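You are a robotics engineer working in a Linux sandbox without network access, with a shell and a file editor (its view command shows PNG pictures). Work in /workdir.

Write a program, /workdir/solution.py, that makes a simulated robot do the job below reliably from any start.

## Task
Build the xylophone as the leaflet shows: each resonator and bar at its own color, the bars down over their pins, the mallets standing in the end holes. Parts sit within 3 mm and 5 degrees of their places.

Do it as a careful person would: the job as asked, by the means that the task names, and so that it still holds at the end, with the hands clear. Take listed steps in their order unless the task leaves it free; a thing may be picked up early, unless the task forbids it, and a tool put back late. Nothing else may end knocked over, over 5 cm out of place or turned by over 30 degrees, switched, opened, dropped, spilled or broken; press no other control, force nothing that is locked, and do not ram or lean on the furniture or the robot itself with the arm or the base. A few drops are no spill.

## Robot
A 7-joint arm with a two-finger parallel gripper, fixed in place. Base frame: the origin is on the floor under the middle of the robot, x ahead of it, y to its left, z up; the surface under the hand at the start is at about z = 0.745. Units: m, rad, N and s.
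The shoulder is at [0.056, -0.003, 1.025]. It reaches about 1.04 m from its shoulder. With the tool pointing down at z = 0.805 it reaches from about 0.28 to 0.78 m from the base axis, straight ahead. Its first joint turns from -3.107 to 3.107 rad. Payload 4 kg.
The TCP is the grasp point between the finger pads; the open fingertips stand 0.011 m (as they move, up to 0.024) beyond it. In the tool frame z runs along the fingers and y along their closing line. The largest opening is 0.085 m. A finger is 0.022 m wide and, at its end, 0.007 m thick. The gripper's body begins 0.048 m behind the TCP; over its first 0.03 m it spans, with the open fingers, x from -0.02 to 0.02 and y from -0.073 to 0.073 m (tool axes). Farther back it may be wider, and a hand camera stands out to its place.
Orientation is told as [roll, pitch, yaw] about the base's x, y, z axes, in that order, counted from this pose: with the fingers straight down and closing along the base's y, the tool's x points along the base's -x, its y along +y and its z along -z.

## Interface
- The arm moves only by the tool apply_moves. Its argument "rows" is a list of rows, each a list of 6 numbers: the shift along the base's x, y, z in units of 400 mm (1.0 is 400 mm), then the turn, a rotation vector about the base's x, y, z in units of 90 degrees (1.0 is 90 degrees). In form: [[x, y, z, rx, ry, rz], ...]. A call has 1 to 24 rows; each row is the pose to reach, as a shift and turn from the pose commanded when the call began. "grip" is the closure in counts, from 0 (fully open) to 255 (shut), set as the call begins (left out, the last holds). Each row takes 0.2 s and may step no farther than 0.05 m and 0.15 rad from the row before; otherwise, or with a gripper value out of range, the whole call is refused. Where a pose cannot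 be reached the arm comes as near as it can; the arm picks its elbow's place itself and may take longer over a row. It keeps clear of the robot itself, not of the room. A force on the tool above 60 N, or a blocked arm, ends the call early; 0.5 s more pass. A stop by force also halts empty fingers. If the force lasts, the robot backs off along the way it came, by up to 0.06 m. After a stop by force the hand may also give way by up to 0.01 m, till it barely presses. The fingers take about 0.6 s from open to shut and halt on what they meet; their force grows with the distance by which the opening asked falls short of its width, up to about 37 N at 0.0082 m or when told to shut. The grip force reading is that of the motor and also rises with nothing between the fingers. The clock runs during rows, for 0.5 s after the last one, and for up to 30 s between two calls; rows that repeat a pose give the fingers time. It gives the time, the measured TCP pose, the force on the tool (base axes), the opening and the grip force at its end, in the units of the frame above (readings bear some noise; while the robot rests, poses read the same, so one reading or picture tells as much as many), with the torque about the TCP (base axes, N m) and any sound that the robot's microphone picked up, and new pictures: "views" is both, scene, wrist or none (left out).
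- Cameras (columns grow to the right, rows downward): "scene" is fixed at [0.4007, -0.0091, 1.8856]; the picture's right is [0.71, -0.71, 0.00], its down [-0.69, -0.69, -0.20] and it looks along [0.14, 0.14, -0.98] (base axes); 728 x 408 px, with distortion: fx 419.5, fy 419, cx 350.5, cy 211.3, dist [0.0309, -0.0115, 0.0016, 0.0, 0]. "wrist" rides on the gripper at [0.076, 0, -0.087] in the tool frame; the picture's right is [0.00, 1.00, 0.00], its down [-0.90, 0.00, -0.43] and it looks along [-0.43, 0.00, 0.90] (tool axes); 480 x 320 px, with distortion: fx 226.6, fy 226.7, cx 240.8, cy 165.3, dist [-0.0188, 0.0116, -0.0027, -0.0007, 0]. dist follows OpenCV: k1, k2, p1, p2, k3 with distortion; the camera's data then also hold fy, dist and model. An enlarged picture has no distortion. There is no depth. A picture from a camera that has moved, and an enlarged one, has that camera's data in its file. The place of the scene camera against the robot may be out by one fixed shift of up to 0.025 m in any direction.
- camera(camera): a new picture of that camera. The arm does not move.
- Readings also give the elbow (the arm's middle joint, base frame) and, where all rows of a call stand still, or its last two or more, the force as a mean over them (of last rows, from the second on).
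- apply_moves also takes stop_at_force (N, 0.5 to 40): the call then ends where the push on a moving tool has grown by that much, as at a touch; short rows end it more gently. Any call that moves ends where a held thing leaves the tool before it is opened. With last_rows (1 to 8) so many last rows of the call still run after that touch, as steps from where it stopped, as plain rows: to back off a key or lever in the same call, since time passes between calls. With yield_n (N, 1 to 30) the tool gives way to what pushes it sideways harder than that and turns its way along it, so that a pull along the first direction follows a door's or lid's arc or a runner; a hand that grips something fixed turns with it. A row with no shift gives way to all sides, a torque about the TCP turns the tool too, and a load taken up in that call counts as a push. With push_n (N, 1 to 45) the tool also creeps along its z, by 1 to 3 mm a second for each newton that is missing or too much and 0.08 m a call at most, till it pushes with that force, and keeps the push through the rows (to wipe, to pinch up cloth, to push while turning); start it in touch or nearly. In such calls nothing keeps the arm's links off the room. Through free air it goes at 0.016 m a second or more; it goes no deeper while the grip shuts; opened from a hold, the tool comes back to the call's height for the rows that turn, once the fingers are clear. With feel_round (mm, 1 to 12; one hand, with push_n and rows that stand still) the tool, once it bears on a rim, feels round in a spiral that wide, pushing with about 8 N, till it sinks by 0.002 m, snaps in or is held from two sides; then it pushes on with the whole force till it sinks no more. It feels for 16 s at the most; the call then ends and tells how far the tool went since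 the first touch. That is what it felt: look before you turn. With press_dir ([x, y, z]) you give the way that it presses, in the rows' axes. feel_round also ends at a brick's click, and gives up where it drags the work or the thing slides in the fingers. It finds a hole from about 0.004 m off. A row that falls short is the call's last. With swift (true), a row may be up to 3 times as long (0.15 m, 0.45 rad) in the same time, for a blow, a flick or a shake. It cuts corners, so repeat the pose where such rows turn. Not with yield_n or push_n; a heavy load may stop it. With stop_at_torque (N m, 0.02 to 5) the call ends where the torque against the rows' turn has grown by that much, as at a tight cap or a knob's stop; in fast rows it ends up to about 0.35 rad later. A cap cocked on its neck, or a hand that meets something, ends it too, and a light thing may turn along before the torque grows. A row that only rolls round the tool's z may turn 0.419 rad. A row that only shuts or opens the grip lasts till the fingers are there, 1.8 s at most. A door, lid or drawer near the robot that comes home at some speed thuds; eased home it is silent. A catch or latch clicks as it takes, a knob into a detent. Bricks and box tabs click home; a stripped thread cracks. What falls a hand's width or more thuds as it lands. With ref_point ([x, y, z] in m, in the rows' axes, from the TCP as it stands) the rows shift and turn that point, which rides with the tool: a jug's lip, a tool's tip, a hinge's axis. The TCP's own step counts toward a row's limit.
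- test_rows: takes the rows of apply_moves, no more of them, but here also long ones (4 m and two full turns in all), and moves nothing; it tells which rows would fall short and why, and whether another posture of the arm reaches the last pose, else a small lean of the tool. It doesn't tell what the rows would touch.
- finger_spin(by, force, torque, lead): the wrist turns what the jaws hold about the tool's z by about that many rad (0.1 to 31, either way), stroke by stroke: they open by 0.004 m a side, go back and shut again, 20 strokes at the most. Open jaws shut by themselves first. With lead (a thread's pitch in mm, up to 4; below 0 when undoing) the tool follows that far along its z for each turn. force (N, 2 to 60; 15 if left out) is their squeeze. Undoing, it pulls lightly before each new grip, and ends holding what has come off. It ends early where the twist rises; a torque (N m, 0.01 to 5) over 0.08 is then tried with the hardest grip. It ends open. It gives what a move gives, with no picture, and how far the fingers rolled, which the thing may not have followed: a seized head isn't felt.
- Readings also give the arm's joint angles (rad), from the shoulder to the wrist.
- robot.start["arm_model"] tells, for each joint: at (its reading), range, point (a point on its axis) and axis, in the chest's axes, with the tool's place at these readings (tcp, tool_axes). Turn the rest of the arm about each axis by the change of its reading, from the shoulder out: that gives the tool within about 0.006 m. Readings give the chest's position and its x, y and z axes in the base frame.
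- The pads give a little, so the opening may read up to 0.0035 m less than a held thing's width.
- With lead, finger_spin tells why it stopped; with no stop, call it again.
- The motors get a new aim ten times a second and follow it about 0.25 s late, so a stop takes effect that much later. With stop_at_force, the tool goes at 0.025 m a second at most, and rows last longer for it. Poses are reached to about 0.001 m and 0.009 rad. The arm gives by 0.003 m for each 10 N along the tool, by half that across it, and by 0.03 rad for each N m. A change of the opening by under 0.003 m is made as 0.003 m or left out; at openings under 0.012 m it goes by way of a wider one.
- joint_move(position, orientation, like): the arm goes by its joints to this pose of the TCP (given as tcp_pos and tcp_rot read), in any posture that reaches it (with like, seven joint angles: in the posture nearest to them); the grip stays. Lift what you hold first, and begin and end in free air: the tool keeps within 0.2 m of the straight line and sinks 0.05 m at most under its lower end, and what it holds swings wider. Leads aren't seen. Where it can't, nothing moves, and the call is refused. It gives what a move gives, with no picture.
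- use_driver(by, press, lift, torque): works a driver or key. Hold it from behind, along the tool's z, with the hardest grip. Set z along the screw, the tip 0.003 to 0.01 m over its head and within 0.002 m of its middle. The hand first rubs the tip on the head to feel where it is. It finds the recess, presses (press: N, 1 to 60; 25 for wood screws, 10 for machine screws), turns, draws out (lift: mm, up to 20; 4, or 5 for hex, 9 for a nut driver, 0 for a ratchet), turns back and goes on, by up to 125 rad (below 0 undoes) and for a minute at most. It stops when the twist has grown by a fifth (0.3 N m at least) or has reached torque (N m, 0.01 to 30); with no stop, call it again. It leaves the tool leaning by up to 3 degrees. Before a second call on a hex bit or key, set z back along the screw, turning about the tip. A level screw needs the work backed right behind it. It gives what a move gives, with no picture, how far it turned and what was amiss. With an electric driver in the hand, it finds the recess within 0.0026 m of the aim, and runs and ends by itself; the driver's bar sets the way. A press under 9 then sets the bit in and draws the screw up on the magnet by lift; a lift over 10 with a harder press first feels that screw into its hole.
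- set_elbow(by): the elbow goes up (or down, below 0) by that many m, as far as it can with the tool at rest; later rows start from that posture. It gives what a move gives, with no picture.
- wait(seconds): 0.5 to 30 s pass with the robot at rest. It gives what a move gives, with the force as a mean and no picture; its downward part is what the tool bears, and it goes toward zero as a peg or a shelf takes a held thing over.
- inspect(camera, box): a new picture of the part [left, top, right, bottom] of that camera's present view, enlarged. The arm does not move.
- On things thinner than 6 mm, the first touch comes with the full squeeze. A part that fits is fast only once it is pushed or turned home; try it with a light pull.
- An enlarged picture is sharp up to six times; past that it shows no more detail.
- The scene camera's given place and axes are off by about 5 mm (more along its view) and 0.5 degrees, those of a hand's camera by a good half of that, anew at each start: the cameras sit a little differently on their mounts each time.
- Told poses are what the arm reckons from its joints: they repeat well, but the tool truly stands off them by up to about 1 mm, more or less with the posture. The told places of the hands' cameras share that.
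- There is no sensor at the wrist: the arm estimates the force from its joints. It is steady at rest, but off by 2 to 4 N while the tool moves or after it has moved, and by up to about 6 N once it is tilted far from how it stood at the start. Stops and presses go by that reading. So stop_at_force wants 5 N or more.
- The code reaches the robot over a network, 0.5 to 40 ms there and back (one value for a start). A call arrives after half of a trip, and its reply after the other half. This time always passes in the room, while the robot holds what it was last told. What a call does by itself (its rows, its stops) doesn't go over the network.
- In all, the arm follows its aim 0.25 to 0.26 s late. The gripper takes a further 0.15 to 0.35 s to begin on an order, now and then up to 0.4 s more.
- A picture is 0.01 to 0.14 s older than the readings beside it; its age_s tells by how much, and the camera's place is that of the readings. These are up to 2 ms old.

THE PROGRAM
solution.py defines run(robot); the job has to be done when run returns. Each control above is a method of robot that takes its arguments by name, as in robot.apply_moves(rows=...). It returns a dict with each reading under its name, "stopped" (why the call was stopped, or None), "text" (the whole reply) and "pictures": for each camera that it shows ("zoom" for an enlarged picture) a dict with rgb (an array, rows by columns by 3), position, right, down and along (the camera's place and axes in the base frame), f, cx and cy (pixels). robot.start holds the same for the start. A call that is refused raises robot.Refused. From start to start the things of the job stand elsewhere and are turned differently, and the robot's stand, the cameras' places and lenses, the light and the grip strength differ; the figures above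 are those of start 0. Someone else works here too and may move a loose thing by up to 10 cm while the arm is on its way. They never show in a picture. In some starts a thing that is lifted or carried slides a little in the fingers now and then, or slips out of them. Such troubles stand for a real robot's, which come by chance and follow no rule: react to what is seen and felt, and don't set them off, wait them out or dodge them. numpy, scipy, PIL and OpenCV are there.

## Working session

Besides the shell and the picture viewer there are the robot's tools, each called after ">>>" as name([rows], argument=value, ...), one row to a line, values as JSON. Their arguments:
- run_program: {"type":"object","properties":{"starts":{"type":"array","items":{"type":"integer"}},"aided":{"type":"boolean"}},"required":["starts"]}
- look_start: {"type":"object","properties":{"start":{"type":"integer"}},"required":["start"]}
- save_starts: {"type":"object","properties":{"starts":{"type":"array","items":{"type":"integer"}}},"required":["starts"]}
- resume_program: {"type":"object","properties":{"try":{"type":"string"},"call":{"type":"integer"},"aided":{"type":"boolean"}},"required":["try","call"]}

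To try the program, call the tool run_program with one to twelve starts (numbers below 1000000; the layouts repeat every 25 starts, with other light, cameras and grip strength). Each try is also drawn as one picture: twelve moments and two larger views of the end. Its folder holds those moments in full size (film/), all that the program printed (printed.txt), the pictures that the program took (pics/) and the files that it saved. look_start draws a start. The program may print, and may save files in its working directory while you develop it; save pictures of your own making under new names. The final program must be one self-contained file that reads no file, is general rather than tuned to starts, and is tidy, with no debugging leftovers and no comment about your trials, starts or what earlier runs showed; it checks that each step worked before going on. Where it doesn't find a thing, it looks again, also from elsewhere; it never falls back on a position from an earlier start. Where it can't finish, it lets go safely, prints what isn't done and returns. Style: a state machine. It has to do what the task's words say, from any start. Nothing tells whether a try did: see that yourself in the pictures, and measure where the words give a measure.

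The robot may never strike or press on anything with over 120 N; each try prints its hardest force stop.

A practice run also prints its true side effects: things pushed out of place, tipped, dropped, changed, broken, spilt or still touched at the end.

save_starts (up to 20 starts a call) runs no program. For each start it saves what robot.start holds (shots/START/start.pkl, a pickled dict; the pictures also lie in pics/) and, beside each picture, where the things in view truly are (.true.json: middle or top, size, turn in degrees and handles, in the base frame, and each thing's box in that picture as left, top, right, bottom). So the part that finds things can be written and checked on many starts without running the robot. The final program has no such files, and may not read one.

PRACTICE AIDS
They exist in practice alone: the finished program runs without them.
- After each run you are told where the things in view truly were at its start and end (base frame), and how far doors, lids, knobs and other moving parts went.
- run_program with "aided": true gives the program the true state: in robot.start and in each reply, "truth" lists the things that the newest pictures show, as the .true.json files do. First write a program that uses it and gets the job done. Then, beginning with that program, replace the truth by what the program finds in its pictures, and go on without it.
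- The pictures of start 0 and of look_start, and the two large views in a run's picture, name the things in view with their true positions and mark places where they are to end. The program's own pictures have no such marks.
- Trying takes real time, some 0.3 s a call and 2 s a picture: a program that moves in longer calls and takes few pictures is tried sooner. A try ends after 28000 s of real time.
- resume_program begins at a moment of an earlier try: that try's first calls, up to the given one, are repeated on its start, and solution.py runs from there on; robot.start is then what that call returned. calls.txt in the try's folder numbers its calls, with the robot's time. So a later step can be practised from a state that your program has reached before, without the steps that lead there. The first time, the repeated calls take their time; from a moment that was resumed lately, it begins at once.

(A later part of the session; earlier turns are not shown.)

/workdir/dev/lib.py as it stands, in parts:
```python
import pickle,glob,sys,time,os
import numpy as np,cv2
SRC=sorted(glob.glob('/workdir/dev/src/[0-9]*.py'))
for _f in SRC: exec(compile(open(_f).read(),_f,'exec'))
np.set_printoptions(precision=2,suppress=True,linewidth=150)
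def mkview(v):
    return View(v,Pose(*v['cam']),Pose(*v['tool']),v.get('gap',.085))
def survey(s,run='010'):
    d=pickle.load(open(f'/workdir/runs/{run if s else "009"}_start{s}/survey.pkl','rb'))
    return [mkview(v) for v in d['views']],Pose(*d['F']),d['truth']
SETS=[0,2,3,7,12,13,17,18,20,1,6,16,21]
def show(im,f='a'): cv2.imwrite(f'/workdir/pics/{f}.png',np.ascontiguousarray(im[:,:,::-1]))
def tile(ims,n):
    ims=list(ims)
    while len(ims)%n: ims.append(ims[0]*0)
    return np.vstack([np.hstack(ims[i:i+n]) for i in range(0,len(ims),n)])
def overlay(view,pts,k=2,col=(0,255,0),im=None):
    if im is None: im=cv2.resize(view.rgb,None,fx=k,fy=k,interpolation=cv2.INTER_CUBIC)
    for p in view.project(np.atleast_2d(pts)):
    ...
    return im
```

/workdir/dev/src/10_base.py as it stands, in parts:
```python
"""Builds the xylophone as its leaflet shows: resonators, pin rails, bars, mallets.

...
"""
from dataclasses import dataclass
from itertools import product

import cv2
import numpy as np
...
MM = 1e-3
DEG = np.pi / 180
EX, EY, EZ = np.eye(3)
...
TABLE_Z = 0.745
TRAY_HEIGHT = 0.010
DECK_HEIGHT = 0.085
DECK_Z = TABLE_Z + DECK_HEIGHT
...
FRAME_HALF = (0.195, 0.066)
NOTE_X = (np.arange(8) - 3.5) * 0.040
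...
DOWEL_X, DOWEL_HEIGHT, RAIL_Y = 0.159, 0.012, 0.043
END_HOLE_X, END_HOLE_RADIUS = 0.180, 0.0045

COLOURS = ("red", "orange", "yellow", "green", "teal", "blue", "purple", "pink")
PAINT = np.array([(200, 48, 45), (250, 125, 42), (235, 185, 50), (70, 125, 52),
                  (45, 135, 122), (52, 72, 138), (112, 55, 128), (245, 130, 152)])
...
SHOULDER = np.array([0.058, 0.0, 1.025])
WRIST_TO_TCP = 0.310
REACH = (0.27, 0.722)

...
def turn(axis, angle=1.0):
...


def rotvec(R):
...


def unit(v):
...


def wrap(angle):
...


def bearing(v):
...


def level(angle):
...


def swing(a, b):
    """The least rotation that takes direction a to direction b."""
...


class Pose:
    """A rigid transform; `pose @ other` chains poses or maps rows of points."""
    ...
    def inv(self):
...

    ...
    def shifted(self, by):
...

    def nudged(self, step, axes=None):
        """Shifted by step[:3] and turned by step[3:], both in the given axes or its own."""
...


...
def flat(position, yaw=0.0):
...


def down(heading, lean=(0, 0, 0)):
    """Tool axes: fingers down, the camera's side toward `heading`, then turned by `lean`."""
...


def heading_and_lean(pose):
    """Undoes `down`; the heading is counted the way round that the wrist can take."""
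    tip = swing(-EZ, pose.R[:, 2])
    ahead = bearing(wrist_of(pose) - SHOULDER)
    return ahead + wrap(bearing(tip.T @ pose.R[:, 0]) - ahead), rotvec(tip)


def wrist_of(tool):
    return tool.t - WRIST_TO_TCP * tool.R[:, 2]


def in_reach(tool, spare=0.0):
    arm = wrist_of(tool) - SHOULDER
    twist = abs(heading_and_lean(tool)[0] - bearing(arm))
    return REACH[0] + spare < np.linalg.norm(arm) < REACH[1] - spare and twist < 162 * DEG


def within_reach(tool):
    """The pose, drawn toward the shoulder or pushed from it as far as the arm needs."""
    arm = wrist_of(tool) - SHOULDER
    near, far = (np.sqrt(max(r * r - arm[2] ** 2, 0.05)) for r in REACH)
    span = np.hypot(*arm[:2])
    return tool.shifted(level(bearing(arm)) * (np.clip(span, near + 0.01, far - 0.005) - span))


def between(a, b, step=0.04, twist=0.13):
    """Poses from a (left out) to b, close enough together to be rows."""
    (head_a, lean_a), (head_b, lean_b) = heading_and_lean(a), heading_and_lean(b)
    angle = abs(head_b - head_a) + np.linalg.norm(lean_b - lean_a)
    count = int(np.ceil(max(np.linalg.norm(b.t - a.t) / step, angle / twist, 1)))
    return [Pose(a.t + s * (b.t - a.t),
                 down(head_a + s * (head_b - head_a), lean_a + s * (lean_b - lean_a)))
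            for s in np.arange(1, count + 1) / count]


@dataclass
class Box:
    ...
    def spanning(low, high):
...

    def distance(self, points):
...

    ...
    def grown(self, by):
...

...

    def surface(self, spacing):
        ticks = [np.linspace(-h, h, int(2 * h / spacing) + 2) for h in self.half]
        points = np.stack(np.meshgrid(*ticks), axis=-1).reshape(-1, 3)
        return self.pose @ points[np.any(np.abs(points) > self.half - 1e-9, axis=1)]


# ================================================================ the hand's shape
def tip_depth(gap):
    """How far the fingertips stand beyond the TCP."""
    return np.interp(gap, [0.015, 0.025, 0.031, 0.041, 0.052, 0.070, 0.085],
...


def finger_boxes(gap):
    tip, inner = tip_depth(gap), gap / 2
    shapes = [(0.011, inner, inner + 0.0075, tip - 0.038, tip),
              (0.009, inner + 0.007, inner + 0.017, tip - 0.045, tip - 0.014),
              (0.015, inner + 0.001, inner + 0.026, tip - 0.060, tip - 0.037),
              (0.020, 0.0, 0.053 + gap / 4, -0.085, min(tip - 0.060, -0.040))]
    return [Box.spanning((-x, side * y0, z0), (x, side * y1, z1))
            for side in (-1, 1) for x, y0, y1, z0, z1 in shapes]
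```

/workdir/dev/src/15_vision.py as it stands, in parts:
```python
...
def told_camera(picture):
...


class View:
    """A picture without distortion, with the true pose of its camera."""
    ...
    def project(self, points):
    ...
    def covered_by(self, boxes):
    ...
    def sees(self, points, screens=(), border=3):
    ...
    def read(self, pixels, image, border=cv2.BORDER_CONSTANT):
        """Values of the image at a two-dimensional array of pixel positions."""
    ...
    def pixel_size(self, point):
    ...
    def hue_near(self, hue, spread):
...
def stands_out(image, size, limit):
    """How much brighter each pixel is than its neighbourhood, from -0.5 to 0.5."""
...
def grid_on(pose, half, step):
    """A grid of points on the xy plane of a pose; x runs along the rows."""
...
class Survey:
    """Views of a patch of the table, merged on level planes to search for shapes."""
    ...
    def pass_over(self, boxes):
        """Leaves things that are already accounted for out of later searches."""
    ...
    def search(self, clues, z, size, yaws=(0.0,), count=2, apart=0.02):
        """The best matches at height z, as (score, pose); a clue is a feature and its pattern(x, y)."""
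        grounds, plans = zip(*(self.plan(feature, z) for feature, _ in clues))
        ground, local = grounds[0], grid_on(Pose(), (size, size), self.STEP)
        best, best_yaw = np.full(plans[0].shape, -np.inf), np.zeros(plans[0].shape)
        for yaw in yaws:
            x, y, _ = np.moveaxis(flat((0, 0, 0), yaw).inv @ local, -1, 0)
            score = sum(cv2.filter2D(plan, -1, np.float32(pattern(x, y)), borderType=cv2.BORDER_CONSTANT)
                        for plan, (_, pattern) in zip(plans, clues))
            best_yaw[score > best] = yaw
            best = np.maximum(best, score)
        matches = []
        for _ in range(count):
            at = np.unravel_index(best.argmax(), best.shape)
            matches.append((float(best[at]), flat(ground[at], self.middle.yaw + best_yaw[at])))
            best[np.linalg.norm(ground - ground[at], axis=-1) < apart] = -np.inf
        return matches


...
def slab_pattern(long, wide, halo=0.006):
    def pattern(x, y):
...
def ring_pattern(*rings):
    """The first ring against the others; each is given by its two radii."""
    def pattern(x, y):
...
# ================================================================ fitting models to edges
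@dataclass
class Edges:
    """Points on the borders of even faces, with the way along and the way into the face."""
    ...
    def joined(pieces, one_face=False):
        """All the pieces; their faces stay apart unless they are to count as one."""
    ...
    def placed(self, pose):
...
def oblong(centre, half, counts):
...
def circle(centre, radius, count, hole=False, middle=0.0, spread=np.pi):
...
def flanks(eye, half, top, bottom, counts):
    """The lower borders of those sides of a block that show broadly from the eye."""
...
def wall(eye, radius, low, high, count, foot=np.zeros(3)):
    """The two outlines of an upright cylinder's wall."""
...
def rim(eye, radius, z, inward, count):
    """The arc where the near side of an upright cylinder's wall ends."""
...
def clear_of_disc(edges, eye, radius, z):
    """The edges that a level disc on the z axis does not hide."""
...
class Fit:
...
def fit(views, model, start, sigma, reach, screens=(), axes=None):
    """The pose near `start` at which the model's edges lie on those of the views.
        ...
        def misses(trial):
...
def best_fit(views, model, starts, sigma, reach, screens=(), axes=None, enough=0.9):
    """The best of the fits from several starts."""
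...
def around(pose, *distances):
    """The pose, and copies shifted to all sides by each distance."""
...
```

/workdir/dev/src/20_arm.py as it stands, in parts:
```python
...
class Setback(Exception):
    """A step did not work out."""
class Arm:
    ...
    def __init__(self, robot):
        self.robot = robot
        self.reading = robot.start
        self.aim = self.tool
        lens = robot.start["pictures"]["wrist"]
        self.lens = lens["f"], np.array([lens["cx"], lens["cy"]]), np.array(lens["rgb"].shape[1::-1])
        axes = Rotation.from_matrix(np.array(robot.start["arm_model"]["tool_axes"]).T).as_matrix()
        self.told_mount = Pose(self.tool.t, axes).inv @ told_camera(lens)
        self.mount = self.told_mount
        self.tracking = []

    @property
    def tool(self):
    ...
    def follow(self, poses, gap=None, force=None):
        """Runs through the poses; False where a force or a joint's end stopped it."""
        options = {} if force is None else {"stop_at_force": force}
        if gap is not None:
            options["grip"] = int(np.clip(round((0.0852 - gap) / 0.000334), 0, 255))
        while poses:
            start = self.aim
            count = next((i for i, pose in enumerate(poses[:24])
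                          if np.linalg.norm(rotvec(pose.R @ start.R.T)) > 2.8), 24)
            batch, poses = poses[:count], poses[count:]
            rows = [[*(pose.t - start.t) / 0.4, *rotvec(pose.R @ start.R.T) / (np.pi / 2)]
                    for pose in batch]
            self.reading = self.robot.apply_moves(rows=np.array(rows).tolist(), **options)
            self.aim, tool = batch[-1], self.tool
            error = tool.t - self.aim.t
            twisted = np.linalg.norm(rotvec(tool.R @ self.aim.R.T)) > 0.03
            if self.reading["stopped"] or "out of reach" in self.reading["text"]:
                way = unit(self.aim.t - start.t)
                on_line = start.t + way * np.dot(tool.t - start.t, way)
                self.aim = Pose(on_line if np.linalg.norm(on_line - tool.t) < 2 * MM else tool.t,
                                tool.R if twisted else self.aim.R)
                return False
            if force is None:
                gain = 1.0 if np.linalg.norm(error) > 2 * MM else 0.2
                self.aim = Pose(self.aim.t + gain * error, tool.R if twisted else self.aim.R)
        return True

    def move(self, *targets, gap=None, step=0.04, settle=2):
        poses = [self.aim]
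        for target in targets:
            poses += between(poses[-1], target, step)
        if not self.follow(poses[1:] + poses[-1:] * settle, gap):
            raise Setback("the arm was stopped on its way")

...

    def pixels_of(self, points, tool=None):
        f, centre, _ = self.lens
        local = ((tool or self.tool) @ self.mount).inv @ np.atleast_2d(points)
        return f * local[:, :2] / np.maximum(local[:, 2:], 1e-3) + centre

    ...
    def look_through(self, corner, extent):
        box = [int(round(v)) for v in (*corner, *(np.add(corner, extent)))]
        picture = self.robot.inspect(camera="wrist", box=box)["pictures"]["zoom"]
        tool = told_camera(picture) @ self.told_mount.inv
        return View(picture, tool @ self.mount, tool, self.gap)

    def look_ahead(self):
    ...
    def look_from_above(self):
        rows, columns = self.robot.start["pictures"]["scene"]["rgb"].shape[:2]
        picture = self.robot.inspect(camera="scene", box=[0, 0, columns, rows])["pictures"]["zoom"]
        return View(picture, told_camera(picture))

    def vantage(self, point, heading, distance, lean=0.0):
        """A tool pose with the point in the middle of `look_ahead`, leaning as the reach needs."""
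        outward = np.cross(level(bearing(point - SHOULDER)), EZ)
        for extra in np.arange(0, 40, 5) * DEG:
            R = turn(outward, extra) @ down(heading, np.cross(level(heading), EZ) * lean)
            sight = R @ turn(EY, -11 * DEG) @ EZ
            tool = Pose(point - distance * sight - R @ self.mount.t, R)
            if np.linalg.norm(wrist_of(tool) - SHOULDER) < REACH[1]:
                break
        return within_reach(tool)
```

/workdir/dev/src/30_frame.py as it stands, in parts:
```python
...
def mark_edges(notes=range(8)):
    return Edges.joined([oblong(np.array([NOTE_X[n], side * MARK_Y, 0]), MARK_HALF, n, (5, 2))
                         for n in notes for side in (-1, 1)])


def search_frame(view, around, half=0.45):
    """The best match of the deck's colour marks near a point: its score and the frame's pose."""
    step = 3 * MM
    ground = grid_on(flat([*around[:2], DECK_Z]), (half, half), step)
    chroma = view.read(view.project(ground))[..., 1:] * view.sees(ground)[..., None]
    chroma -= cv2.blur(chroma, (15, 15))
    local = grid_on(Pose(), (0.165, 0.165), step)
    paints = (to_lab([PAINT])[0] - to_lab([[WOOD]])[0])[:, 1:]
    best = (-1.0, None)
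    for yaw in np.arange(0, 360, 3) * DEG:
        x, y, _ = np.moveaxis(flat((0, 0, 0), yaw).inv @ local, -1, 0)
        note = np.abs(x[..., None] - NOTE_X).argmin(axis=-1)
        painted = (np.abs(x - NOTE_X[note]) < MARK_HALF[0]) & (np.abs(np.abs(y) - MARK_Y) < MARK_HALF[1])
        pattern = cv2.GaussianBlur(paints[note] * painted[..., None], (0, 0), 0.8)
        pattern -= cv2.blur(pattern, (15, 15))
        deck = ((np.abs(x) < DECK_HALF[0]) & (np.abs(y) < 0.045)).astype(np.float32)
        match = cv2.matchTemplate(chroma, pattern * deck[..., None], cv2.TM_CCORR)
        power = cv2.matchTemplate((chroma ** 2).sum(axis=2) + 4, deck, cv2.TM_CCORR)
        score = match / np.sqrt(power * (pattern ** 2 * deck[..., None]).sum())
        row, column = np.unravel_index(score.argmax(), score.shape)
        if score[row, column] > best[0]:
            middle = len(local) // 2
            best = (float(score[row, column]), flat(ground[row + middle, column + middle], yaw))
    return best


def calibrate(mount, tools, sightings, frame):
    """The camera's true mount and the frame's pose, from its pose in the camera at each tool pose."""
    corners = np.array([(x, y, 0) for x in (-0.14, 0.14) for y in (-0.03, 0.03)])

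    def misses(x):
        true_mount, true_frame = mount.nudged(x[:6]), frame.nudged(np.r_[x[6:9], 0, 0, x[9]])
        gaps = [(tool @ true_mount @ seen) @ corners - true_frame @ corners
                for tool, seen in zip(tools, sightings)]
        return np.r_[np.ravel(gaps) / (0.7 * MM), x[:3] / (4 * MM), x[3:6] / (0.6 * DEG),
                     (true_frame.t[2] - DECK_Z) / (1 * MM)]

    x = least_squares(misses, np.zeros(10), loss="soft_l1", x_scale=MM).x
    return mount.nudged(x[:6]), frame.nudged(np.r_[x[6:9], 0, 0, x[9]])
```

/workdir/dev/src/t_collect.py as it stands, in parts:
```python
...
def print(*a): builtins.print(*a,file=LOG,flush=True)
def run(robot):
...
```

View /workdir/pics/a.png

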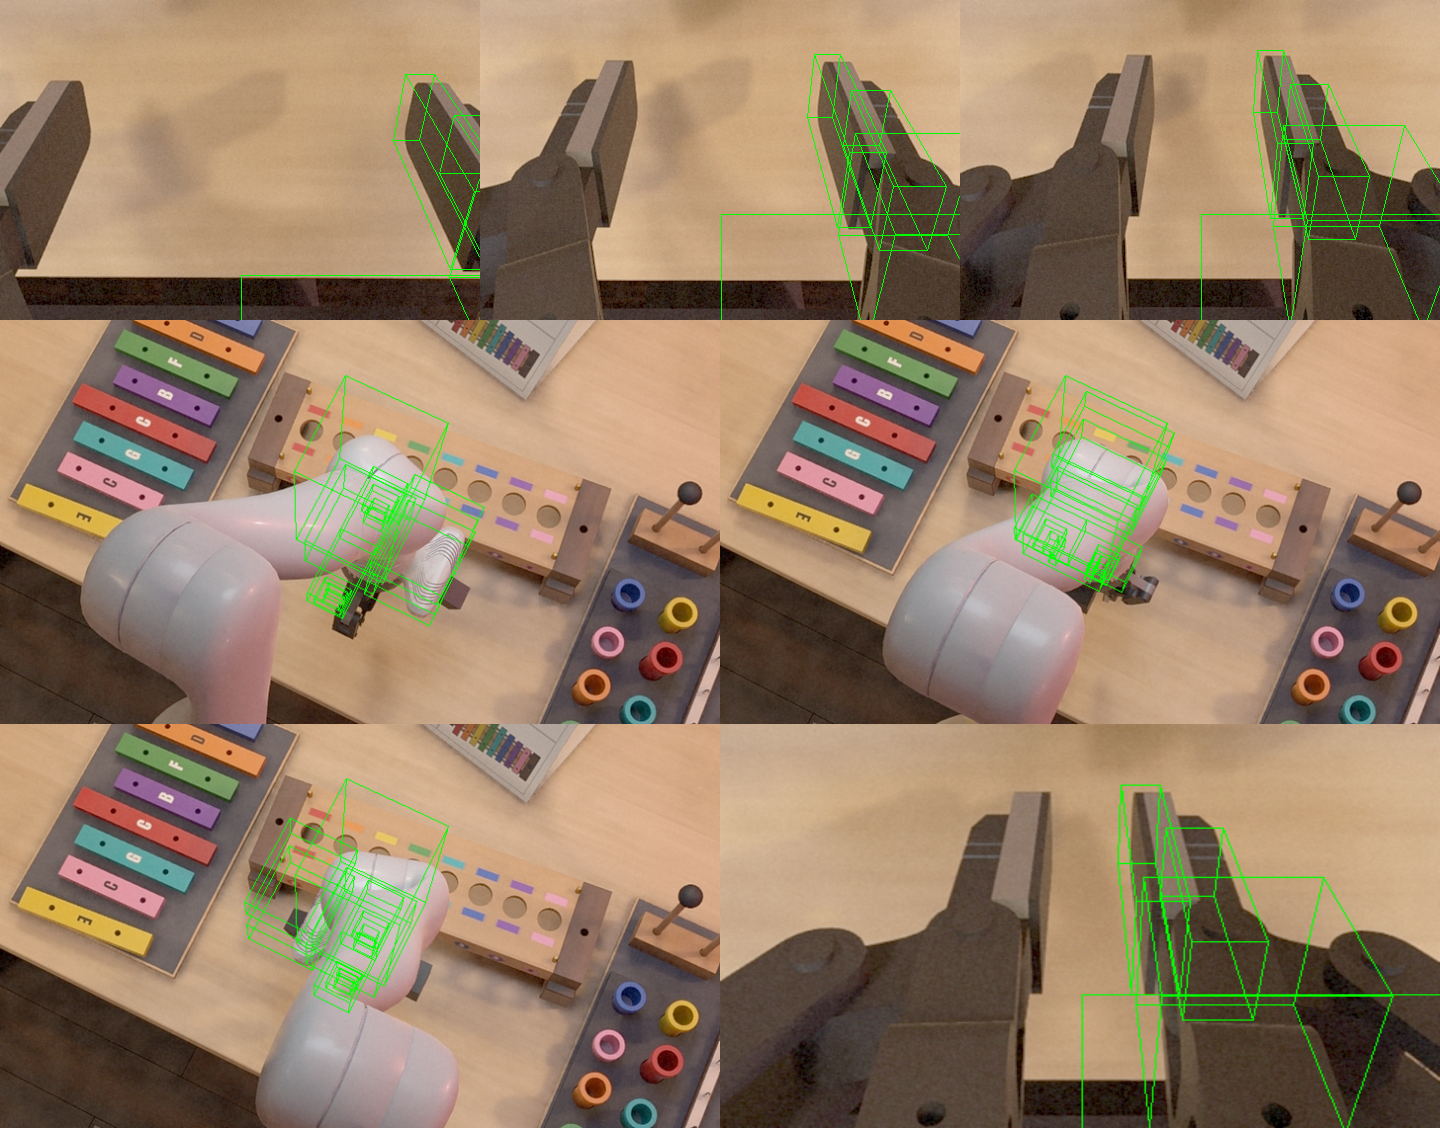

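```bash
cd /workdir/dev; python3 - <<'E'
s=open('src/10_base.py').read()
s=s.replace("from dataclasses import dataclass\n","from dataclasses import dataclass\nfrom enum import Enum, auto\nfrom functools import cached_property, lru_cache\n")
s=s.replace("WRIST_TO_TCP = 0.310\n","UPPER_ARM, FOREARM, WRIST_TO_TCP = 0.421, 0.314, 0.310\n")
a=s.index('def heading_and_lean'); b=s.index('def within_reach')
s=s[:a]+'''def wrist_of(tool):
    return tool.t - WRIST_TO_TCP * tool.R[:, 2]


def wrist_angles(tool):
    """How far the wrist bends and twists for this pose, with the elbow up."""
    arm = wrist_of(tool) - SHOULDER
    span = np.linalg.norm(arm)
    corner = np.arccos(np.clip((span ** 2 + FOREARM ** 2 - UPPER_ARM ** 2) / (2 * span * FOREARM), -1, 1))
    slope = np.arcsin(arm[2] / span) - corner
    x, y, z = (np.cos(slope) * level(bearing(arm)) + np.sin(slope) * EZ) @ tool.R
    return np.arccos(np.clip(z, -1, 1)), np.arctan2(y, x)


def heading_and_lean(pose):
    """Undoes `down`; the heading is counted the way round that the wrist can take."""
    tip = swing(-EZ, pose.R[:, 2])
    near = bearing(wrist_of(pose) - SHOULDER) + wrist_angles(pose)[1]
    return near + wrap(bearing(tip.T @ pose.R[:, 0]) - near), rotvec(tip)


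def in_reach(tool):
    bend, twist = wrist_angles(tool)
    return (REACH[0] < np.linalg.norm(wrist_of(tool) - SHOULDER) < REACH[1]
            and 12 * DEG < bend < 118 * DEG and abs(twist) < 160 * DEG)


'''+s[b:]
s=s.replace('''    def surface(self, spacing):''','''    @cached_property
    def bounds(self):
        extent = np.abs(self.pose.R) @ self.half
        return self.pose.t - extent, self.pose.t + extent

    def surface(self, spacing):''')
s=s.replace('''

# ================================================================ the hand's shape''','''

def clearance(points, boxes, margins=0.0, enough=0.03):
    """The least distance of the points from the boxes, less the points' margins."""
    margins = np.broadcast_to(margins, len(points))
    low, high = points.min(axis=0) - enough, points.max(axis=0) + enough
    least = enough
    for box in boxes:
        if np.all(box.bounds[0] < high) and np.all(box.bounds[1] > low):
            near = points[:, 2] < box.bounds[1][2] + enough
            least = (box.distance(points[near]) - margins[near]).min(initial=least)
    return least


# ================================================================ the hand's shape''')
a=s.index('def finger_boxes')
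s=s[:a]+'''def finger_boxes(gap):
    tip, inner = tip_depth(gap), gap / 2
    shapes = [(0.011, inner, inner + 0.0072, tip - 0.038, tip),
              (0.008, inner + 0.007, inner + 0.017, tip - 0.045, tip - 0.014),
              (0.015, inner + 0.001, inner + 0.028, tip - 0.060, tip - 0.037),
              (0.020, inner + 0.002, 0.057 + gap / 5, -0.085, tip - 0.052)]
    return [Box.spanning((-x, side * y0, z0), (x, side * y1, z1))
            for x, y0, y1, z0, z1 in shapes for side in (-1, 1)]


BODY_BOXES = [Box.spanning((-0.020, -0.040, -0.075), (0.020, 0.040, -0.048)),
              Box.spanning((-0.038, -0.043, -0.150), (0.038, 0.043, -0.075)),
              Box.spanning((-0.046, -0.046, -0.350), (0.046, 0.046, -0.150)),
              Box.spanning((0.040, -0.024, -0.125), (0.104, 0.024, -0.074)),
              Box.spanning((0.046, -0.046, -0.205), (0.100, 0.046, -0.160))]


@lru_cache
def hand_points(millimetres):
    """Points on the hand at an opening, and the room that each wants around it."""
    boxes = finger_boxes(millimetres * MM) + BODY_BOXES
    spacing = [0.006] * 4 + [0.012] * 4 + [0.02] * 5
    margin = [0.0] * 4 + [0.003] * 4 + [0.008] * 5
    points = [box.surface(step) for box, step in zip(boxes, spacing)]
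    return np.concatenate(points), np.repeat(margin, [len(p) for p in points])
'''
open('src/10_base.py','w').write(s)

s=open('src/20_arm.py').read()
s=s.replace("        self.tracking = []\n","")
a=s.index('    def move(self'); b=s.index('    def pixels_of')
s=s[:a]+'''    def run(self, poses, gap=None, settle=2):
        if not self.follow(poses + poses[-1:] * settle, gap):
            raise Setback("the arm was stopped on its way")

    def move(self, *targets, gap=None, settle=2):
        self.run(chain(self.aim, *((target, 0.04) for target in targets)), gap, settle)

    def creep(self, *legs, force=7.0):
        """Goes slowly along (target, step) legs; False where it touched something on the way."""
        return self.follow(chain(self.aim, *legs, twist=0.03), force=force)

    def grip(self, gap):
        self.follow([self.aim] * 4, gap)
        return self.gap

'''+s[b:]
s=s.replace('''        tool = told_camera(picture) @ self.told_mount.inv
''','''        tool = told_camera(picture) @ self.told_mount.inv
        PICS.append((tool @ self.mount, tool, self.gap))  #D
''').replace('''        return View(picture, told_camera(picture))
''','''        PICS.append((told_camera(picture), None, 0))  #D
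        return View(picture, told_camera(picture))
''').replace('''            self.aim, tool = batch[-1], self.tool
''','''            self.aim, tool = batch[-1], self.tool
            if self.reading["stopped"] or "out of reach" in self.reading["text"]: log("  stop", self.reading["stopped"] or self.reading["text"][:200], self.reading["contact_force"], (tool.t - self.aim.t) / MM)  #D
''')
s=s.replace('''    def vantage(self, point, heading, distance, lean=0.0):
        """A tool pose with the point in the middle of `look_ahead`, leaning as the reach needs."""
        outward = np.cross(level(bearing(point - SHOULDER)), EZ)
        for extra in np.arange(0, 40, 5) * DEG:
            R = turn(outward, extra) @ down(heading, np.cross(level(heading), EZ) * lean)
            sight = R @ turn(EY, -11 * DEG) @ EZ
''','''    def vantage(self, point, heading, distance, lean=0.0, aside=0.0):
        """A tool pose with the point in the middle of `look_ahead`, or off it by an angle to the
        side, leaning as the reach needs."""
        outward = np.cross(level(bearing(point - SHOULDER)), EZ)
        for extra in np.arange(0, 40, 5) * DEG:
            R = turn(outward, extra) @ down(heading, np.cross(level(heading), EZ) * lean)
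            sight = R @ turn(EY, -11 * DEG) @ turn(EX, aside) @ EZ
''')
open('src/20_arm.py','w').write(s)

s=open('src/10_base.py').read()
s=s.replace('''@dataclass
class Box:''','''def chain(start, *legs, twist=0.13):
    """Rows from the start along (target, step) legs."""
    poses = [start]
    for target, step in legs:
        poses += between(poses[-1], target, step, twist)
    return poses[1:]


@dataclass
class Box:''')
open('src/10_base.py','w').write(s)

s=open('src/30_frame.py').read()
s=s.replace("MARK_HALF, n, (5, 2))","MARK_HALF, (5, 2))").replace("def search_frame(view, around, half=0.45)","def search_frame(view, near, half=0.45)").replace("flat([*around[:2], DECK_Z])","flat([*near[:2], DECK_Z])")
s=s.replace("view.read(view.project(ground))[..., 1:] * view.sees(ground)[..., None]","view.read(view.project(ground), view.lab[..., 1:] * view.clear[..., None])")
s=s.replace('''    """The camera's true mount and the frame's pose, from its pose in the camera at each tool pose."""''','''    """The camera's true mount, the frame's pose and the largest miss that is left, from the
    frame's pose in the camera at each tool pose."""''')
s=s.replace("    return mount.nudged(x[:6]), frame.nudged(np.r_[x[6:9], 0, 0, x[9]])","    worst = np.abs(misses(x)[:-7]).max() * 0.7 * MM\n    return mount.nudged(x[:6]), frame.nudged(np.r_[x[6:9], 0, 0, x[9]]), worst")
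open('src/30_frame.py','w').write(s)
E
cat > src/40_parts.py <<'E'


# ================================================================ the parts
TRAY_Z = TABLE_Z + TRAY_HEIGHT
ALL_ROUND = [flat((0, 0, 0), angle) for angle in np.arange(0, 360, 15) * DEG]
END_FOR_END = [Pose(), flat((0, 0, 0), np.pi)]


@dataclass
class Grip:
    """Where the tool stands in a part's axes; only an exact grip will do to mount the part."""
    pose: Pose
    width: float
    opening: float
    cost: float
    exact: bool


def pinch(point, width, play, cost, exact=True, beyond=0.0, pitch=0, roll=0, heading=0):
    """A grip with the fingertips `beyond` a point; the angles are in degrees."""
    R = turn(EX, roll * DEG) @ turn(EY, pitch * DEG) @ down(heading * DEG)
    tcp = np.array(point) + (beyond - tip_depth(width)) * R[:, 2]
    return Grip(Pose(tcp, R), width, width + 2 * play, cost, exact)


class Part:
    """A piece of the kit: its shape, how it is found, how it is gripped and where it belongs.

    `pose` is where it was last seen, `seat` its pose in the frame once it is mounted, `tip` the
    point that meets its place first and `entry` how far it goes down from there. `spins` are the
    turns that leave it the same, `rests` the ways it may lie on the table, best first.
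    """
    name, note = "", None
    spins, rests, sight = [Pose()], [], 0.26

    def __init__(self):
        self.pose = self.seat = None
        self.setbacks = 0

    def solids(self, pose=None):
        return [box.placed(pose or self.pose) for box in self.boxes]

    def corners(self, pose=None):
        return np.concatenate([box.corners() for box in self.solids(pose)])

    def likeness(self, views, pose):
        """How much of its outline has its paint."""
        if self.note is None:
            return 1.0
        masks = [view.covered_by(self.solids(pose)) * view.clear for view in views]
        painted = sum((mask * view.painted(self.note)).sum() for mask, view in zip(masks, views) if mask.any())
        return min(2 * painted / max(sum(mask.sum() for mask in masks), 1), 1.0)

    def variants(self, pose):
        """Starts for a fit where the pose is known only roughly."""
        return [pose]

    def settled(self, pose, views):
        """The measured pose, put right by what is known of how the part lies."""
        return pose

    def disorder(self, pose):
        """The index of the rest that is nearest to a pose."""
        return int(np.argmax([rest.R[2] @ pose.R[2] for rest in self.rests]))


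class Resonator(Part):
    """Its origin is the middle of the open end; z points out of it."""
    HEIGHTS = (0.080, 0.071, 0.063, 0.059, 0.053, 0.047, 0.041, 0.039)
    COLLAR, COLLAR_HEIGHT, BODY, BORE = 0.016, 0.010, 0.0125, 0.0103
    spins = ALL_ROUND

    def __init__(self, note):
        super().__init__()
        self.note, self.name, self.height = note, f"{COLOURS[note]} resonator", self.HEIGHTS[note]
        self.boxes = [Box.spanning((-0.9 * r, -0.9 * r, -depth), (0.9 * r, 0.9 * r, 0))
                      for r, depth in ((self.COLLAR, self.COLLAR_HEIGHT), (self.BODY, self.height))]
        self.tip, self.entry = -self.height * EZ, self.height - self.COLLAR_HEIGHT
        self.rests = [Pose(self.height * EZ), Pose((self.height / 2, 0, self.COLLAR), turn(EY, np.pi / 2)),
                      Pose(R=turn(EY, np.pi))]

    def edges(self, eye):
        neck, foot = -self.COLLAR_HEIGHT, -self.height
        body = [wall(eye, self.BODY, foot, neck - 2 * MM, 8)]
        collar = [wall(eye, self.COLLAR, neck, 0, 3)]
        steep = unit(eye)[2]
        if steep > 0.25:
            collar.append(Edges.joined([circle(0 * EZ, self.COLLAR, 28),
                                        circle(0 * EZ, self.BORE, 20, hole=True)], one_face=True))
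        else:
            collar.append(rim(eye, self.COLLAR, 0, -1, 10))
        if steep < -0.25:
            body.append(circle(foot * EZ, self.BODY, 28))
            collar = [clear_of_disc(piece, eye, self.BODY + 2 * MM, foot) for piece in collar]
        else:
            body.append(rim(eye, self.BODY, foot, 1, 12))
            body = [clear_of_disc(piece, eye, self.COLLAR + 1 * MM, neck) for piece in body]
        return Edges.joined(collar + body)

    def guesses(self, survey):
        def paint(view):
            return view.painted(self.note)

        def light(view):
            return stands_out(view.value, 21, 0.5)

        mouth = [(paint, ring_pattern((-1, self.COLLAR))),
                 (light, ring_pattern((self.BORE + MM, self.COLLAR - MM), (-1, self.BORE - MM)))]
        foot = [(paint, ring_pattern((-1, self.BODY), (self.COLLAR + 2 * MM, self.COLLAR + 7 * MM)))]
        side = [(paint, slab_pattern(self.height / 2, 0.0135))]
        for ground in (TRAY_Z, TABLE_Z):
            yield from survey.search(mouth, ground + self.height, 0.018)
            for pose in survey.search(foot, ground + self.height, 0.024):
                yield pose @ Pose(-self.height * EZ) @ self.rests[2]
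        for pose in survey.search(side, TABLE_Z + 0.018, 0.056, np.arange(0, 180, 10) * DEG):
            for spin in END_FOR_END:
                yield pose @ spin @ self.rests[1].shifted(-(self.COLLAR + 2 * MM) * EZ)

    def leeway(self, pose):
        return leeway(5, 2, 2, 0) if abs(pose.R[2, 2]) > 0.7 else np.r_[[5 * MM] * 3, 6 * DEG, 6 * DEG, 0]

    def settled(self, pose, views):
        axis = pose.R[:, 2]
        if abs(axis[2]) > np.cos(4 * DEG):
            return Pose(pose.t, self.rests[0 if axis[2] > 0 else 2].R)
        return Pose(pose.t, turn(EZ, bearing(axis)) @ turn(EY, pose.tilt))

    def grips(self):
        collar, body = 2 * self.COLLAR, 2 * self.BODY
        yield pinch(-0.0085 * EZ, collar, 0.006, 0)
        yield pinch(-0.0085 * EZ, collar, 0.003, 1)
        yield pinch(self.tip + 0.015 * EZ, body, 0.007, 1, False, pitch=180)
        for side in (-1, 1):
            yield pinch(-0.006 * EZ, collar, 0.005, 2, pitch=15 * side)
            yield pinch(-max(self.height / 2, 0.023) * EZ, body, 0.007, 1, False, 0.007, 90 * side)
            for pitch in (55, 65):
                yield pinch(-0.005 * EZ, collar, 0.006, pitch / 20, False, 0.0085, pitch * side)
            for pitch in (125, 135):
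                yield pinch(self.tip + 0.011 * EZ, body, 0.007, 2, False, 0.007, pitch * side)

    def seats(self, mounted):
        return [Pose((NOTE_X[self.note], 0, self.COLLAR_HEIGHT), spin.R) for spin in self.spins]


class Slat(Part):
    """A long part with a flat top, gripped across its width."""

    def variants(self, pose):
        return [pose @ Pose(R=turn(EX, roll * DEG)) for roll in (0, -18, 18)]

    def settled(self, pose, views):
        return flat(pose.t, pose.yaw) if pose.tilt < 2.5 * DEG else pose

    def slat_grips(self, bottom, width, play, offsets, headings):
        for offset, pitch, roll, heading, raised in product(
                offsets, (0, -15, 15, -30, 30, -45, 45), (0, -10, 10), headings, (0, 0.003)):
            height = bottom + 0.0025 + raised + 0.011 * abs(np.sin(pitch * DEG))
            cost = abs(offset) / 0.015 + (pitch / 15) ** 2 + abs(roll) / 5 + raised / 0.002
            exact = roll == 0 and abs(pitch) <= 30 and abs(offset) < 0.03
            yield pinch((offset, 0, height), width, play, cost, exact, 0, pitch, roll, heading)


class Bar(Slat):
    """Its origin is its middle; x points to the top of its letter and z out of that face."""
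    LENGTHS = (0.180, 0.170, 0.160, 0.156, 0.147, 0.139, 0.131, 0.128)
    WIDTH, THICKNESS, HOLE = 0.026, 0.013, 0.003

    def __init__(self, note):
        super().__init__()
        self.note, self.name = note, f"{COLOURS[note]} bar"
        self.half = np.array([self.LENGTHS[note], self.WIDTH, self.THICKNESS]) / 2
        self.boxes = [Box(Pose(), self.half)]
        top = self.half[2] * EZ
        self.tip, self.entry, self.rests = -top, Rail.PIN_HEIGHT, [Pose(top)]
        self.face = Edges.joined([oblong(top, self.half, (20, 7)),
                                  *(circle(top + side * RAIL_Y * EX, self.HOLE, 10, hole=True)
                                    for side in (-1, 1))], one_face=True)

    def edges(self, eye):
        return Edges.joined([self.face, flanks(eye, self.half, self.half[2], -self.half[2], (14, 5))])

    def guesses(self, survey):
        top = [(lambda view: view.painted(self.note), slab_pattern(*self.half[:2]))]
        for pose in survey.search(top, TRAY_Z + 0.011, self.half[0] + 0.014, np.arange(0, 180, 3) * DEG,
                                  apart=0.05):
            yield pose.shifted(self.tip)

    def leeway(self, pose):
        return np.r_[5 * MM, 5 * MM, 5 * MM, 10 * DEG, 3 * DEG, 3 * DEG]

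    def settled(self, pose, views):
        pose = super().settled(pose, views)
        return pose if sum(self.upright(view, pose) for view in views) >= 0 else pose @ END_FOR_END[1]

    def upright(self, view, pose):
        """How much better the letter reads with its top toward x than the other way round."""
        def cropped(ink):
            x, y, width, height = cv2.boundingRect(np.uint8(ink > 0.5))
            return cv2.resize(ink[y:y + height + 1, x:x + width + 1], (12, 20), interpolation=cv2.INTER_AREA)

        field = grid_on(pose @ Pose(-self.tip), (0.017, 0.010), 0.25 * MM)
        if not view.sees(field[::20, ::17]).all():
            return 0.0
        patch = view.read(view.project(field), view.lab).transpose(1, 0, 2)[::-1, ::-1]
        ink = np.linalg.norm(patch - np.median(patch, axis=(0, 1)), axis=2)
        glyph = cv2.putText(np.zeros((90, 90), np.float32), LETTERS[self.note], (10, 75),
                            cv2.FONT_HERSHEY_SIMPLEX, 2.5, 1.0, 12)
        seen, glyph = cropped(ink / max(np.percentile(ink, 97), 1)), cropped(glyph)
        return float(np.mean(seen * (glyph - glyph[::-1, ::-1]))) / view.pixel_size(pose.t) ** 2 * MM ** 2

    def grips(self):
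        return self.slat_grips(-self.half[2], self.WIDTH, 0.004, (0, -0.025, 0.025, -0.048, 0.048), (0, 180))

    def seats(self, mounted):
        front, back = sorted((rail.seat @ (NOTE_X[self.note] * np.sign(rail.seat.R[0, 0]) * EX)
                              for rail in mounted if isinstance(rail, Rail)), key=lambda pin: pin[1])
        return [flat([*(front + back)[:2] / 2, Rail.HEIGHT + self.half[2]], bearing(back - front))]


class Rail(Slat):
    """Its origin is the middle of the felt; x runs along it and z along the pins."""
    HALF, FELT_HALF = (0.1665, 0.0075), (0.154, 0.006)
    HEIGHT, FELT, PIN, PIN_HEIGHT, HOLE = 0.013, 0.002, 0.00175, 0.020, 0.0035
    name, spins, sight = "pin rail", END_FOR_END, 0.42
    tip, entry, rests = -HEIGHT * EZ, DOWEL_HEIGHT, [Pose(HEIGHT * EZ)]

    def __init__(self):
        super().__init__()
        long, wide = self.HALF
        self.boxes = [Box.spanning((-long, -wide, -self.HEIGHT), (long, wide, 0))]
        self.boxes += [Box.spanning((x - self.PIN, -self.PIN, 0), (x + self.PIN, self.PIN, self.PIN_HEIGHT))
                       for x in NOTE_X]
        self.felt = oblong(0 * EZ, self.FELT_HALF, (32, 5))
        self.holes = [circle(side * DOWEL_X * EX - self.FELT * EZ, self.HOLE, 8, hole=True) for side in (-1, 1)]

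    def edges(self, eye):
        pins = [wall(eye, self.PIN, 3 * MM, self.PIN_HEIGHT - 3 * MM, 3, x * EX) for x in NOTE_X]
        return Edges.joined([self.felt, *self.holes, *pins,
                             flanks(eye, self.HALF, -self.FELT, -self.HEIGHT, (20, 3))])

    def guesses(self, survey):
        felt = [(lambda view: stands_out(view.value * (1 - view.saturation), 15, 0.3),
                 slab_pattern(*self.FELT_HALF))]
        return survey.search(felt, TRAY_Z + 0.011, 0.17, np.arange(0, 180, 1.5) * DEG)

    def leeway(self, pose):
        return np.r_[6 * MM, 5 * MM, 5 * MM, 10 * DEG, 2 * DEG, 2 * DEG]

    def grips(self):
        return self.slat_grips(-self.HEIGHT, 2 * self.HALF[1], 0.005, (0, -0.02, 0.02), (0,))

    def seats(self, mounted):
        taken = [np.sign(part.seat.t[1]) for part in mounted if isinstance(part, Rail)]
        return [Pose((0, side * RAIL_Y, self.HEIGHT), spin.R)
                for side in (1, -1) if side not in taken for spin in self.spins]


class Mallet(Part):
    """Its origin is the middle of its head; z points away from the shaft."""
    HEAD, SHAFT, LENGTH = 0.013, 0.0037, 0.177
    name, spins, sight = "mallet", ALL_ROUND, 0.22
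    tip, entry = -LENGTH * EZ, 0.025

    def __init__(self):
        super().__init__()
        self.boxes = [Box(Pose(), np.full(3, 0.85 * self.HEAD)),
                      Box.spanning((-self.SHAFT, -self.SHAFT, -self.LENGTH), (self.SHAFT, self.SHAFT, 0))]

    def edges(self, eye):
        facing = Pose(R=swing(EZ, unit(eye)))
        share = self.HEAD / np.linalg.norm(eye)
        head = circle(self.HEAD * share * EZ, self.HEAD * np.sqrt(1 - share ** 2), 32).placed(facing)
        shaft = wall(eye, self.SHAFT, -0.78 * self.LENGTH, -self.HEAD, 14)
        aside = np.linalg.norm(np.cross(unit(eye - shaft.points), shaft.points), axis=1)
        return Edges.joined([head, shaft[aside > self.HEAD + 2 * MM]])

    def guesses(self, survey):
        head = [(lambda view: -stands_out(view.value, 61, 0.6),
                 ring_pattern((-1, self.HEAD), (self.HEAD + 2 * MM, self.HEAD + 7 * MM)))]
        return survey.search(head, TRAY_Z + self.LENGTH, 0.022, count=5)

    def leeway(self, pose):
        return leeway(5, 4, 3, 0)

    def grips(self):
        return [pinch(0 * EZ, 2 * self.HEAD, 0.008, (pitch / 12) ** 2, True, 0.010, pitch)
                for pitch in (0, -12, 12, -24, 24)]

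    def seats(self, mounted):
        taken = [np.sign(part.seat.t[0]) for part in mounted if isinstance(part, Mallet)]
        return [Pose((side * END_HOLE_X, 0, self.LENGTH - self.entry), spin.R)
                for side in [side for side in (-1, 1) if side not in taken][:1] for spin in self.spins]
E
python3 - <<'E'
s=open('/workdir/dev/src/15_vision.py').read()
s=s.replace('''"""The best matches at height z, as (score, pose); a clue is a feature and its pattern(x, y)."""''','''"""The poses of the best matches at height z; a clue is a feature and its pattern(x, y)."""''')
s=s.replace('''            matches.append((float(best[at]), flat(ground[at], self.middle.yaw + best_yaw[at])))
''','''            if best[at] > 0.1:
                matches.append(flat(ground[at], self.middle.yaw + best_yaw[at]))
''')
open('/workdir/dev/src/15_vision.py','w').write(s)
s=open('/workdir/dev/src/10_base.py').read()
s=s.replace('PAINT = np.array','LETTERS = "CDEFGABC"\nPAINT = np.array',1)
open('/workdir/dev/src/10_base.py','w').write(s)
E
cat > src/50_scene.py <<'E'


# ================================================================ the scene
class Scene:
    """What is known of the table: the frame, the parts, and what else stands there."""

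    def __init__(self):
        self.frame = None
        self.steps = [[Resonator(n) for n in range(4)], [Resonator(n) for n in range(4, 8)],
                      [Rail(), Rail()], [Bar(n) for n in range(4)], [Bar(n) for n in range(4, 8)],
                      [Mallet(), Mallet()]]
        self.parts = [part for step in self.steps for part in step]
        self.fixtures = []
        self.bare = np.zeros((0, 3))

    @property
    def mounted(self):
        return [part for part in self.parts if part.seat]

    @property
    def loose(self):
        return [part for part in self.parts if not part.seat]

    def set_frame(self, pose):
        self.frame = pose
        for part in self.mounted:
            part.pose = pose @ part.seat

    def frame_box(self):
        long, wide = FRAME_HALF
        return Box.spanning((-long, -wide, -DECK_HEIGHT), (long, wide, 0)).placed(self.frame)

    def obstacles(self, without=None):
        table = Box.spanning((-2, -2, 0), (2, 2, TABLE_Z))
        return [table, self.frame_box(), *self.fixtures,
                *(box for part in self.parts if part.pose and part is not without for box in part.solids())]

    def frame_edges(self):
        """The deck's marks that no bar covers, and the faces of the bars."""
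        bars = [part for part in self.mounted if isinstance(part, Bar)]
        free = [note for note in range(8) if all(bar.note != note for bar in bars)]
        return Edges.joined([mark_edges(free), *(bar.face.placed(bar.seat) for bar in bars)])

    def screens(self, without=None):
        """What may hide something else."""
        return [box.grown(-0.3 * MM) for part in self.parts if part.pose and part is not without
                for box in part.solids()]

    def fit_frame(self, view, starts, sigma):
        edges = self.frame_edges()
        return best_fit([view], lambda eye: edges, starts, sigma, 3 * MM, self.screens(), enough=0.7)

    def search(self, survey, part):
        """Looks for a part in a survey; True where it is found."""
        def merit(found):
            return found.support * part.likeness(survey.views, found.pose) * min(found.count / 60, 1)

        fits = [fit(survey.views, part.edges, start, part.leeway(start), 4 * MM)
                for guess in part.guesses(survey) if part.likeness(survey.views, guess) > 0.2
                for start in part.variants(guess)]
        best = max(fits, key=merit, default=None)
        part.pose = part.settled(best.pose, survey.views) if best and merit(best) > 0.35 else None
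        log("  search", part.name, best and (round(best.support, 2), best.count, round(merit(best), 2), best.pose))  #D
        if part.pose:
            survey.pass_over([box.grown(3 * MM) for box in part.solids()])
        return part.pose is not None

    def take_in(self, views):
        """Finds the fixtures and all loose parts in views of the whole table."""
        known = [self.frame_box(), *(box for part in self.mounted for box in part.solids())]
        survey = Survey(views, self.frame @ Pose((0, 0.02, 0)), (0.62, 0.40), known)
        self.read_table(survey)
        for kind in (Bar, Rail, Mallet, Resonator):
            for part in self.loose:
                if isinstance(part, kind):
                    self.search(survey, part)

    def read_table(self, survey):
        """Finds the trays, the leaflet and the bare table by their colours."""
        def wooden(view):
            return view.hue_near(26, 14) * (view.saturation > 0.25) * (view.value > 0.4)

        def usual(view, image):
            wood = wooden(view) > 0.5
            return np.median(image[wood]) if wood.any() else 1.0

        def grey(view, darkest, lightest):
            light = view.value / usual(view, view.value)
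            return (view.saturation < 0.62 * usual(view, view.saturation)) & (light > darkest) & (light < lightest)

        def patches(feature, z):
            ground, plan = survey.plan(feature, z)
            mask = cv2.morphologyEx(np.uint8(plan > 0.4), cv2.MORPH_OPEN, np.ones((2, 2)))
            for outline in cv2.findContours(mask, cv2.RETR_EXTERNAL, cv2.CHAIN_APPROX_SIMPLE)[0]:
                hull = cv2.convexHull(outline)
                if cv2.contourArea(hull) * survey.STEP ** 2 > 0.02:
                    corners = cv2.approxPolyDP(hull, 3, True)[:, 0]
                    yield ground[hull[:, 0, 1], hull[:, 0, 0]], ground[corners[:, 1], corners[:, 0]]

        self.fixtures = []
        for hull, _ in patches(lambda view: grey(view, 0.17, 0.55), TRAY_Z):
            middle, size, angle = cv2.minAreaRect(np.float32(hull[:, :2]))
            self.fixtures.append(Box(flat([*middle, TABLE_Z], angle * DEG),
                                     np.r_[np.array(size) / 2 + 2 * MM, TRAY_HEIGHT]))
        for _, corners in patches(lambda view: grey(view, 0.45, 1.1), TABLE_Z):
            sides = [(a, b) for a, b in zip(corners, np.roll(corners, -1, axis=0))
                     if unit(b - a) @ self.frame.R[:, 0] > 0.5 and (self.frame.inv @ (a + b) / 2)[1] > 0]
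            if sides:
                a, b = max(sides, key=lambda side: np.linalg.norm(side[1] - side[0]))
                foot = flat((a + b) / 2, bearing(b - a)) @ Pose(R=turn(EX, -LEAFLET_LEAN))
                half = np.linalg.norm(b - a) / 2 + 0.01
                self.fixtures.append(Box.spanning((-half, 0, -0.02), (half, 0.1, LEAFLET_HEIGHT)).placed(foot))
        ground, plan = survey.plan(lambda view: wooden(view) * (view.saturation < 0.72), TABLE_Z)
        room = cv2.distanceTransform(np.uint8(plan > 0.45), cv2.DIST_L2, 5) * survey.STEP
        self.bare = np.column_stack([ground[::5, ::5, :2].reshape(-1, 2), room[::5, ::5].ravel()])
E
sed -i 's/^END_HOLE_X, END_HOLE_RADIUS = 0.180, 0.0045/&\nLEAFLET_LEAN, LEAFLET_HEIGHT = 22 * DEG, 0.34/' src/10_base.py
cat > src/05_dev.py <<'E'
import pickle, time  #D
PICS, RECS = [], []  #D
LOGF = None  #D
def log(*items):  #D
    def text(x):  #D
        if isinstance(x, Pose): return "<%.1f %.1f %.1f y%.1f t%.1f>" % (*x.t * 1e3, x.yaw / DEG, x.tilt / DEG)  #D
        if isinstance(x, tuple): return " ".join(map(text, x))  #D
        if isinstance(x, (float, np.floating)): return "%.2f" % x  #D
        if isinstance(x, np.ndarray): return str(x.round(1).tolist())  #D
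        return str(x)  #D
    print(text(items), file=LOGF, flush=True)  #D
E
cat > t1.py <<'E'
from lib import *
import lib
ims=[]
for s in [int(a) for a in sys.argv[1:]] or SETS[:9]:
    V,F,T=survey(s)
    out=[]; lib.log=lambda *a: out.append(a)
    sc=Scene(); sc.frame=F; t0=time.time(); sc.take_in(V); dt=time.time()-t0
    bad=[]
    for p in sc.parts:
        t=[t for t in T if t['name']==p.name]
        if not p.pose: bad.append(p.name+' missing')
        elif t and np.abs(p.pose@(p.tip/2)-t[0]['centre']).max()>.005: bad.append(p.name+' wrong')
    print(s,'%.0fs'%dt,bad,'min merit',sorted(round(o[2][2],2) for o in out if o[2])[:3],'letters',''.join('+' if p.pose.R[:,0]@F.R[:,0]<0 else '-' for p in sc.parts if isinstance(p,Bar)),[ (b.half*2e3).round().tolist()[:2] for b in sc.fixtures])
    S=Survey(V,F@Pose((0,.02,0)),(.62,.4))
    g,_=S.plan(lambda v:v.value,.75); im=np.ascontiguousarray(np.dstack([S.plan(lambda v:v.rgb[...,k].astype(np.float32),.75)[1] for k in range(3)]).astype(np.uint8))
    def px(P): return (((S.middle.inv@P)[...,:2]+S.half)/S.STEP).round().astype(np.int32)
    for b in sc.fixtures: cv2.polylines(im,[cv2.convexHull(px(b.corners()[::2]))],True,(0,255,0),1)
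    for x,y,r in sc.bare:
        if r>.05: cv2.circle(im,tuple(px(np.array([x,y,.745]))),1,(0,0,255),-1)
    ims.append(cv2.resize(im[::-1],(496,320)))
show(tile(ims,3))
E
python3 t1.py
```

```text
0 20s [] min merit [0.44, np.float32(0.6), 0.64] letters +++++-++ [[214.0, 338.0], [187.0, 332.0], [312.0, 100.0]]
2 22s [] min merit [np.float32(0.41), np.float32(0.48), 0.56] letters +++++-++ [[212.0, 337.0], [214.0, 335.0], [336.0, 100.0]]
3 27s [] min merit [np.float32(0.49), 0.52, 0.59] letters ++++++++ [[334.0, 216.0], [337.0, 145.0], [442.0, 100.0]]
7 27s [] min merit [np.float32(0.45), 0.47, 0.61] letters ++++++++ [[216.0, 335.0], [278.0, 128.0], [379.0, 100.0]]
12 27s [] min merit [np.float32(0.43), np.float32(0.52), 0.57] letters ++++++++ [[138.0, 240.0], [213.0, 332.0], [315.0, 100.0]]
13 27s ['mallet missing', 'mallet missing'] min merit [0.31, 0.31, np.float32(0.36)] letters ++++++++ [[143.0, 337.0], [214.0, 334.0], [432.0, 100.0]]
17 27s [] min merit [np.float32(0.44), 0.64, 0.73] letters ++++++++ [[337.0, 162.0], [214.0, 333.0]]
18 25s ['yellow resonator wrong'] min merit [0.45, 0.49, 0.58] letters ++++++++ [[334.0, 218.0], [152.0, 339.0], [297.0, 100.0]]
20 25s [] min merit [0.59, np.float32(0.59), 0.61] letters ++-+++++ [[216.0, 334.0], [156.0, 332.0], [291.0, 100.0]]
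```

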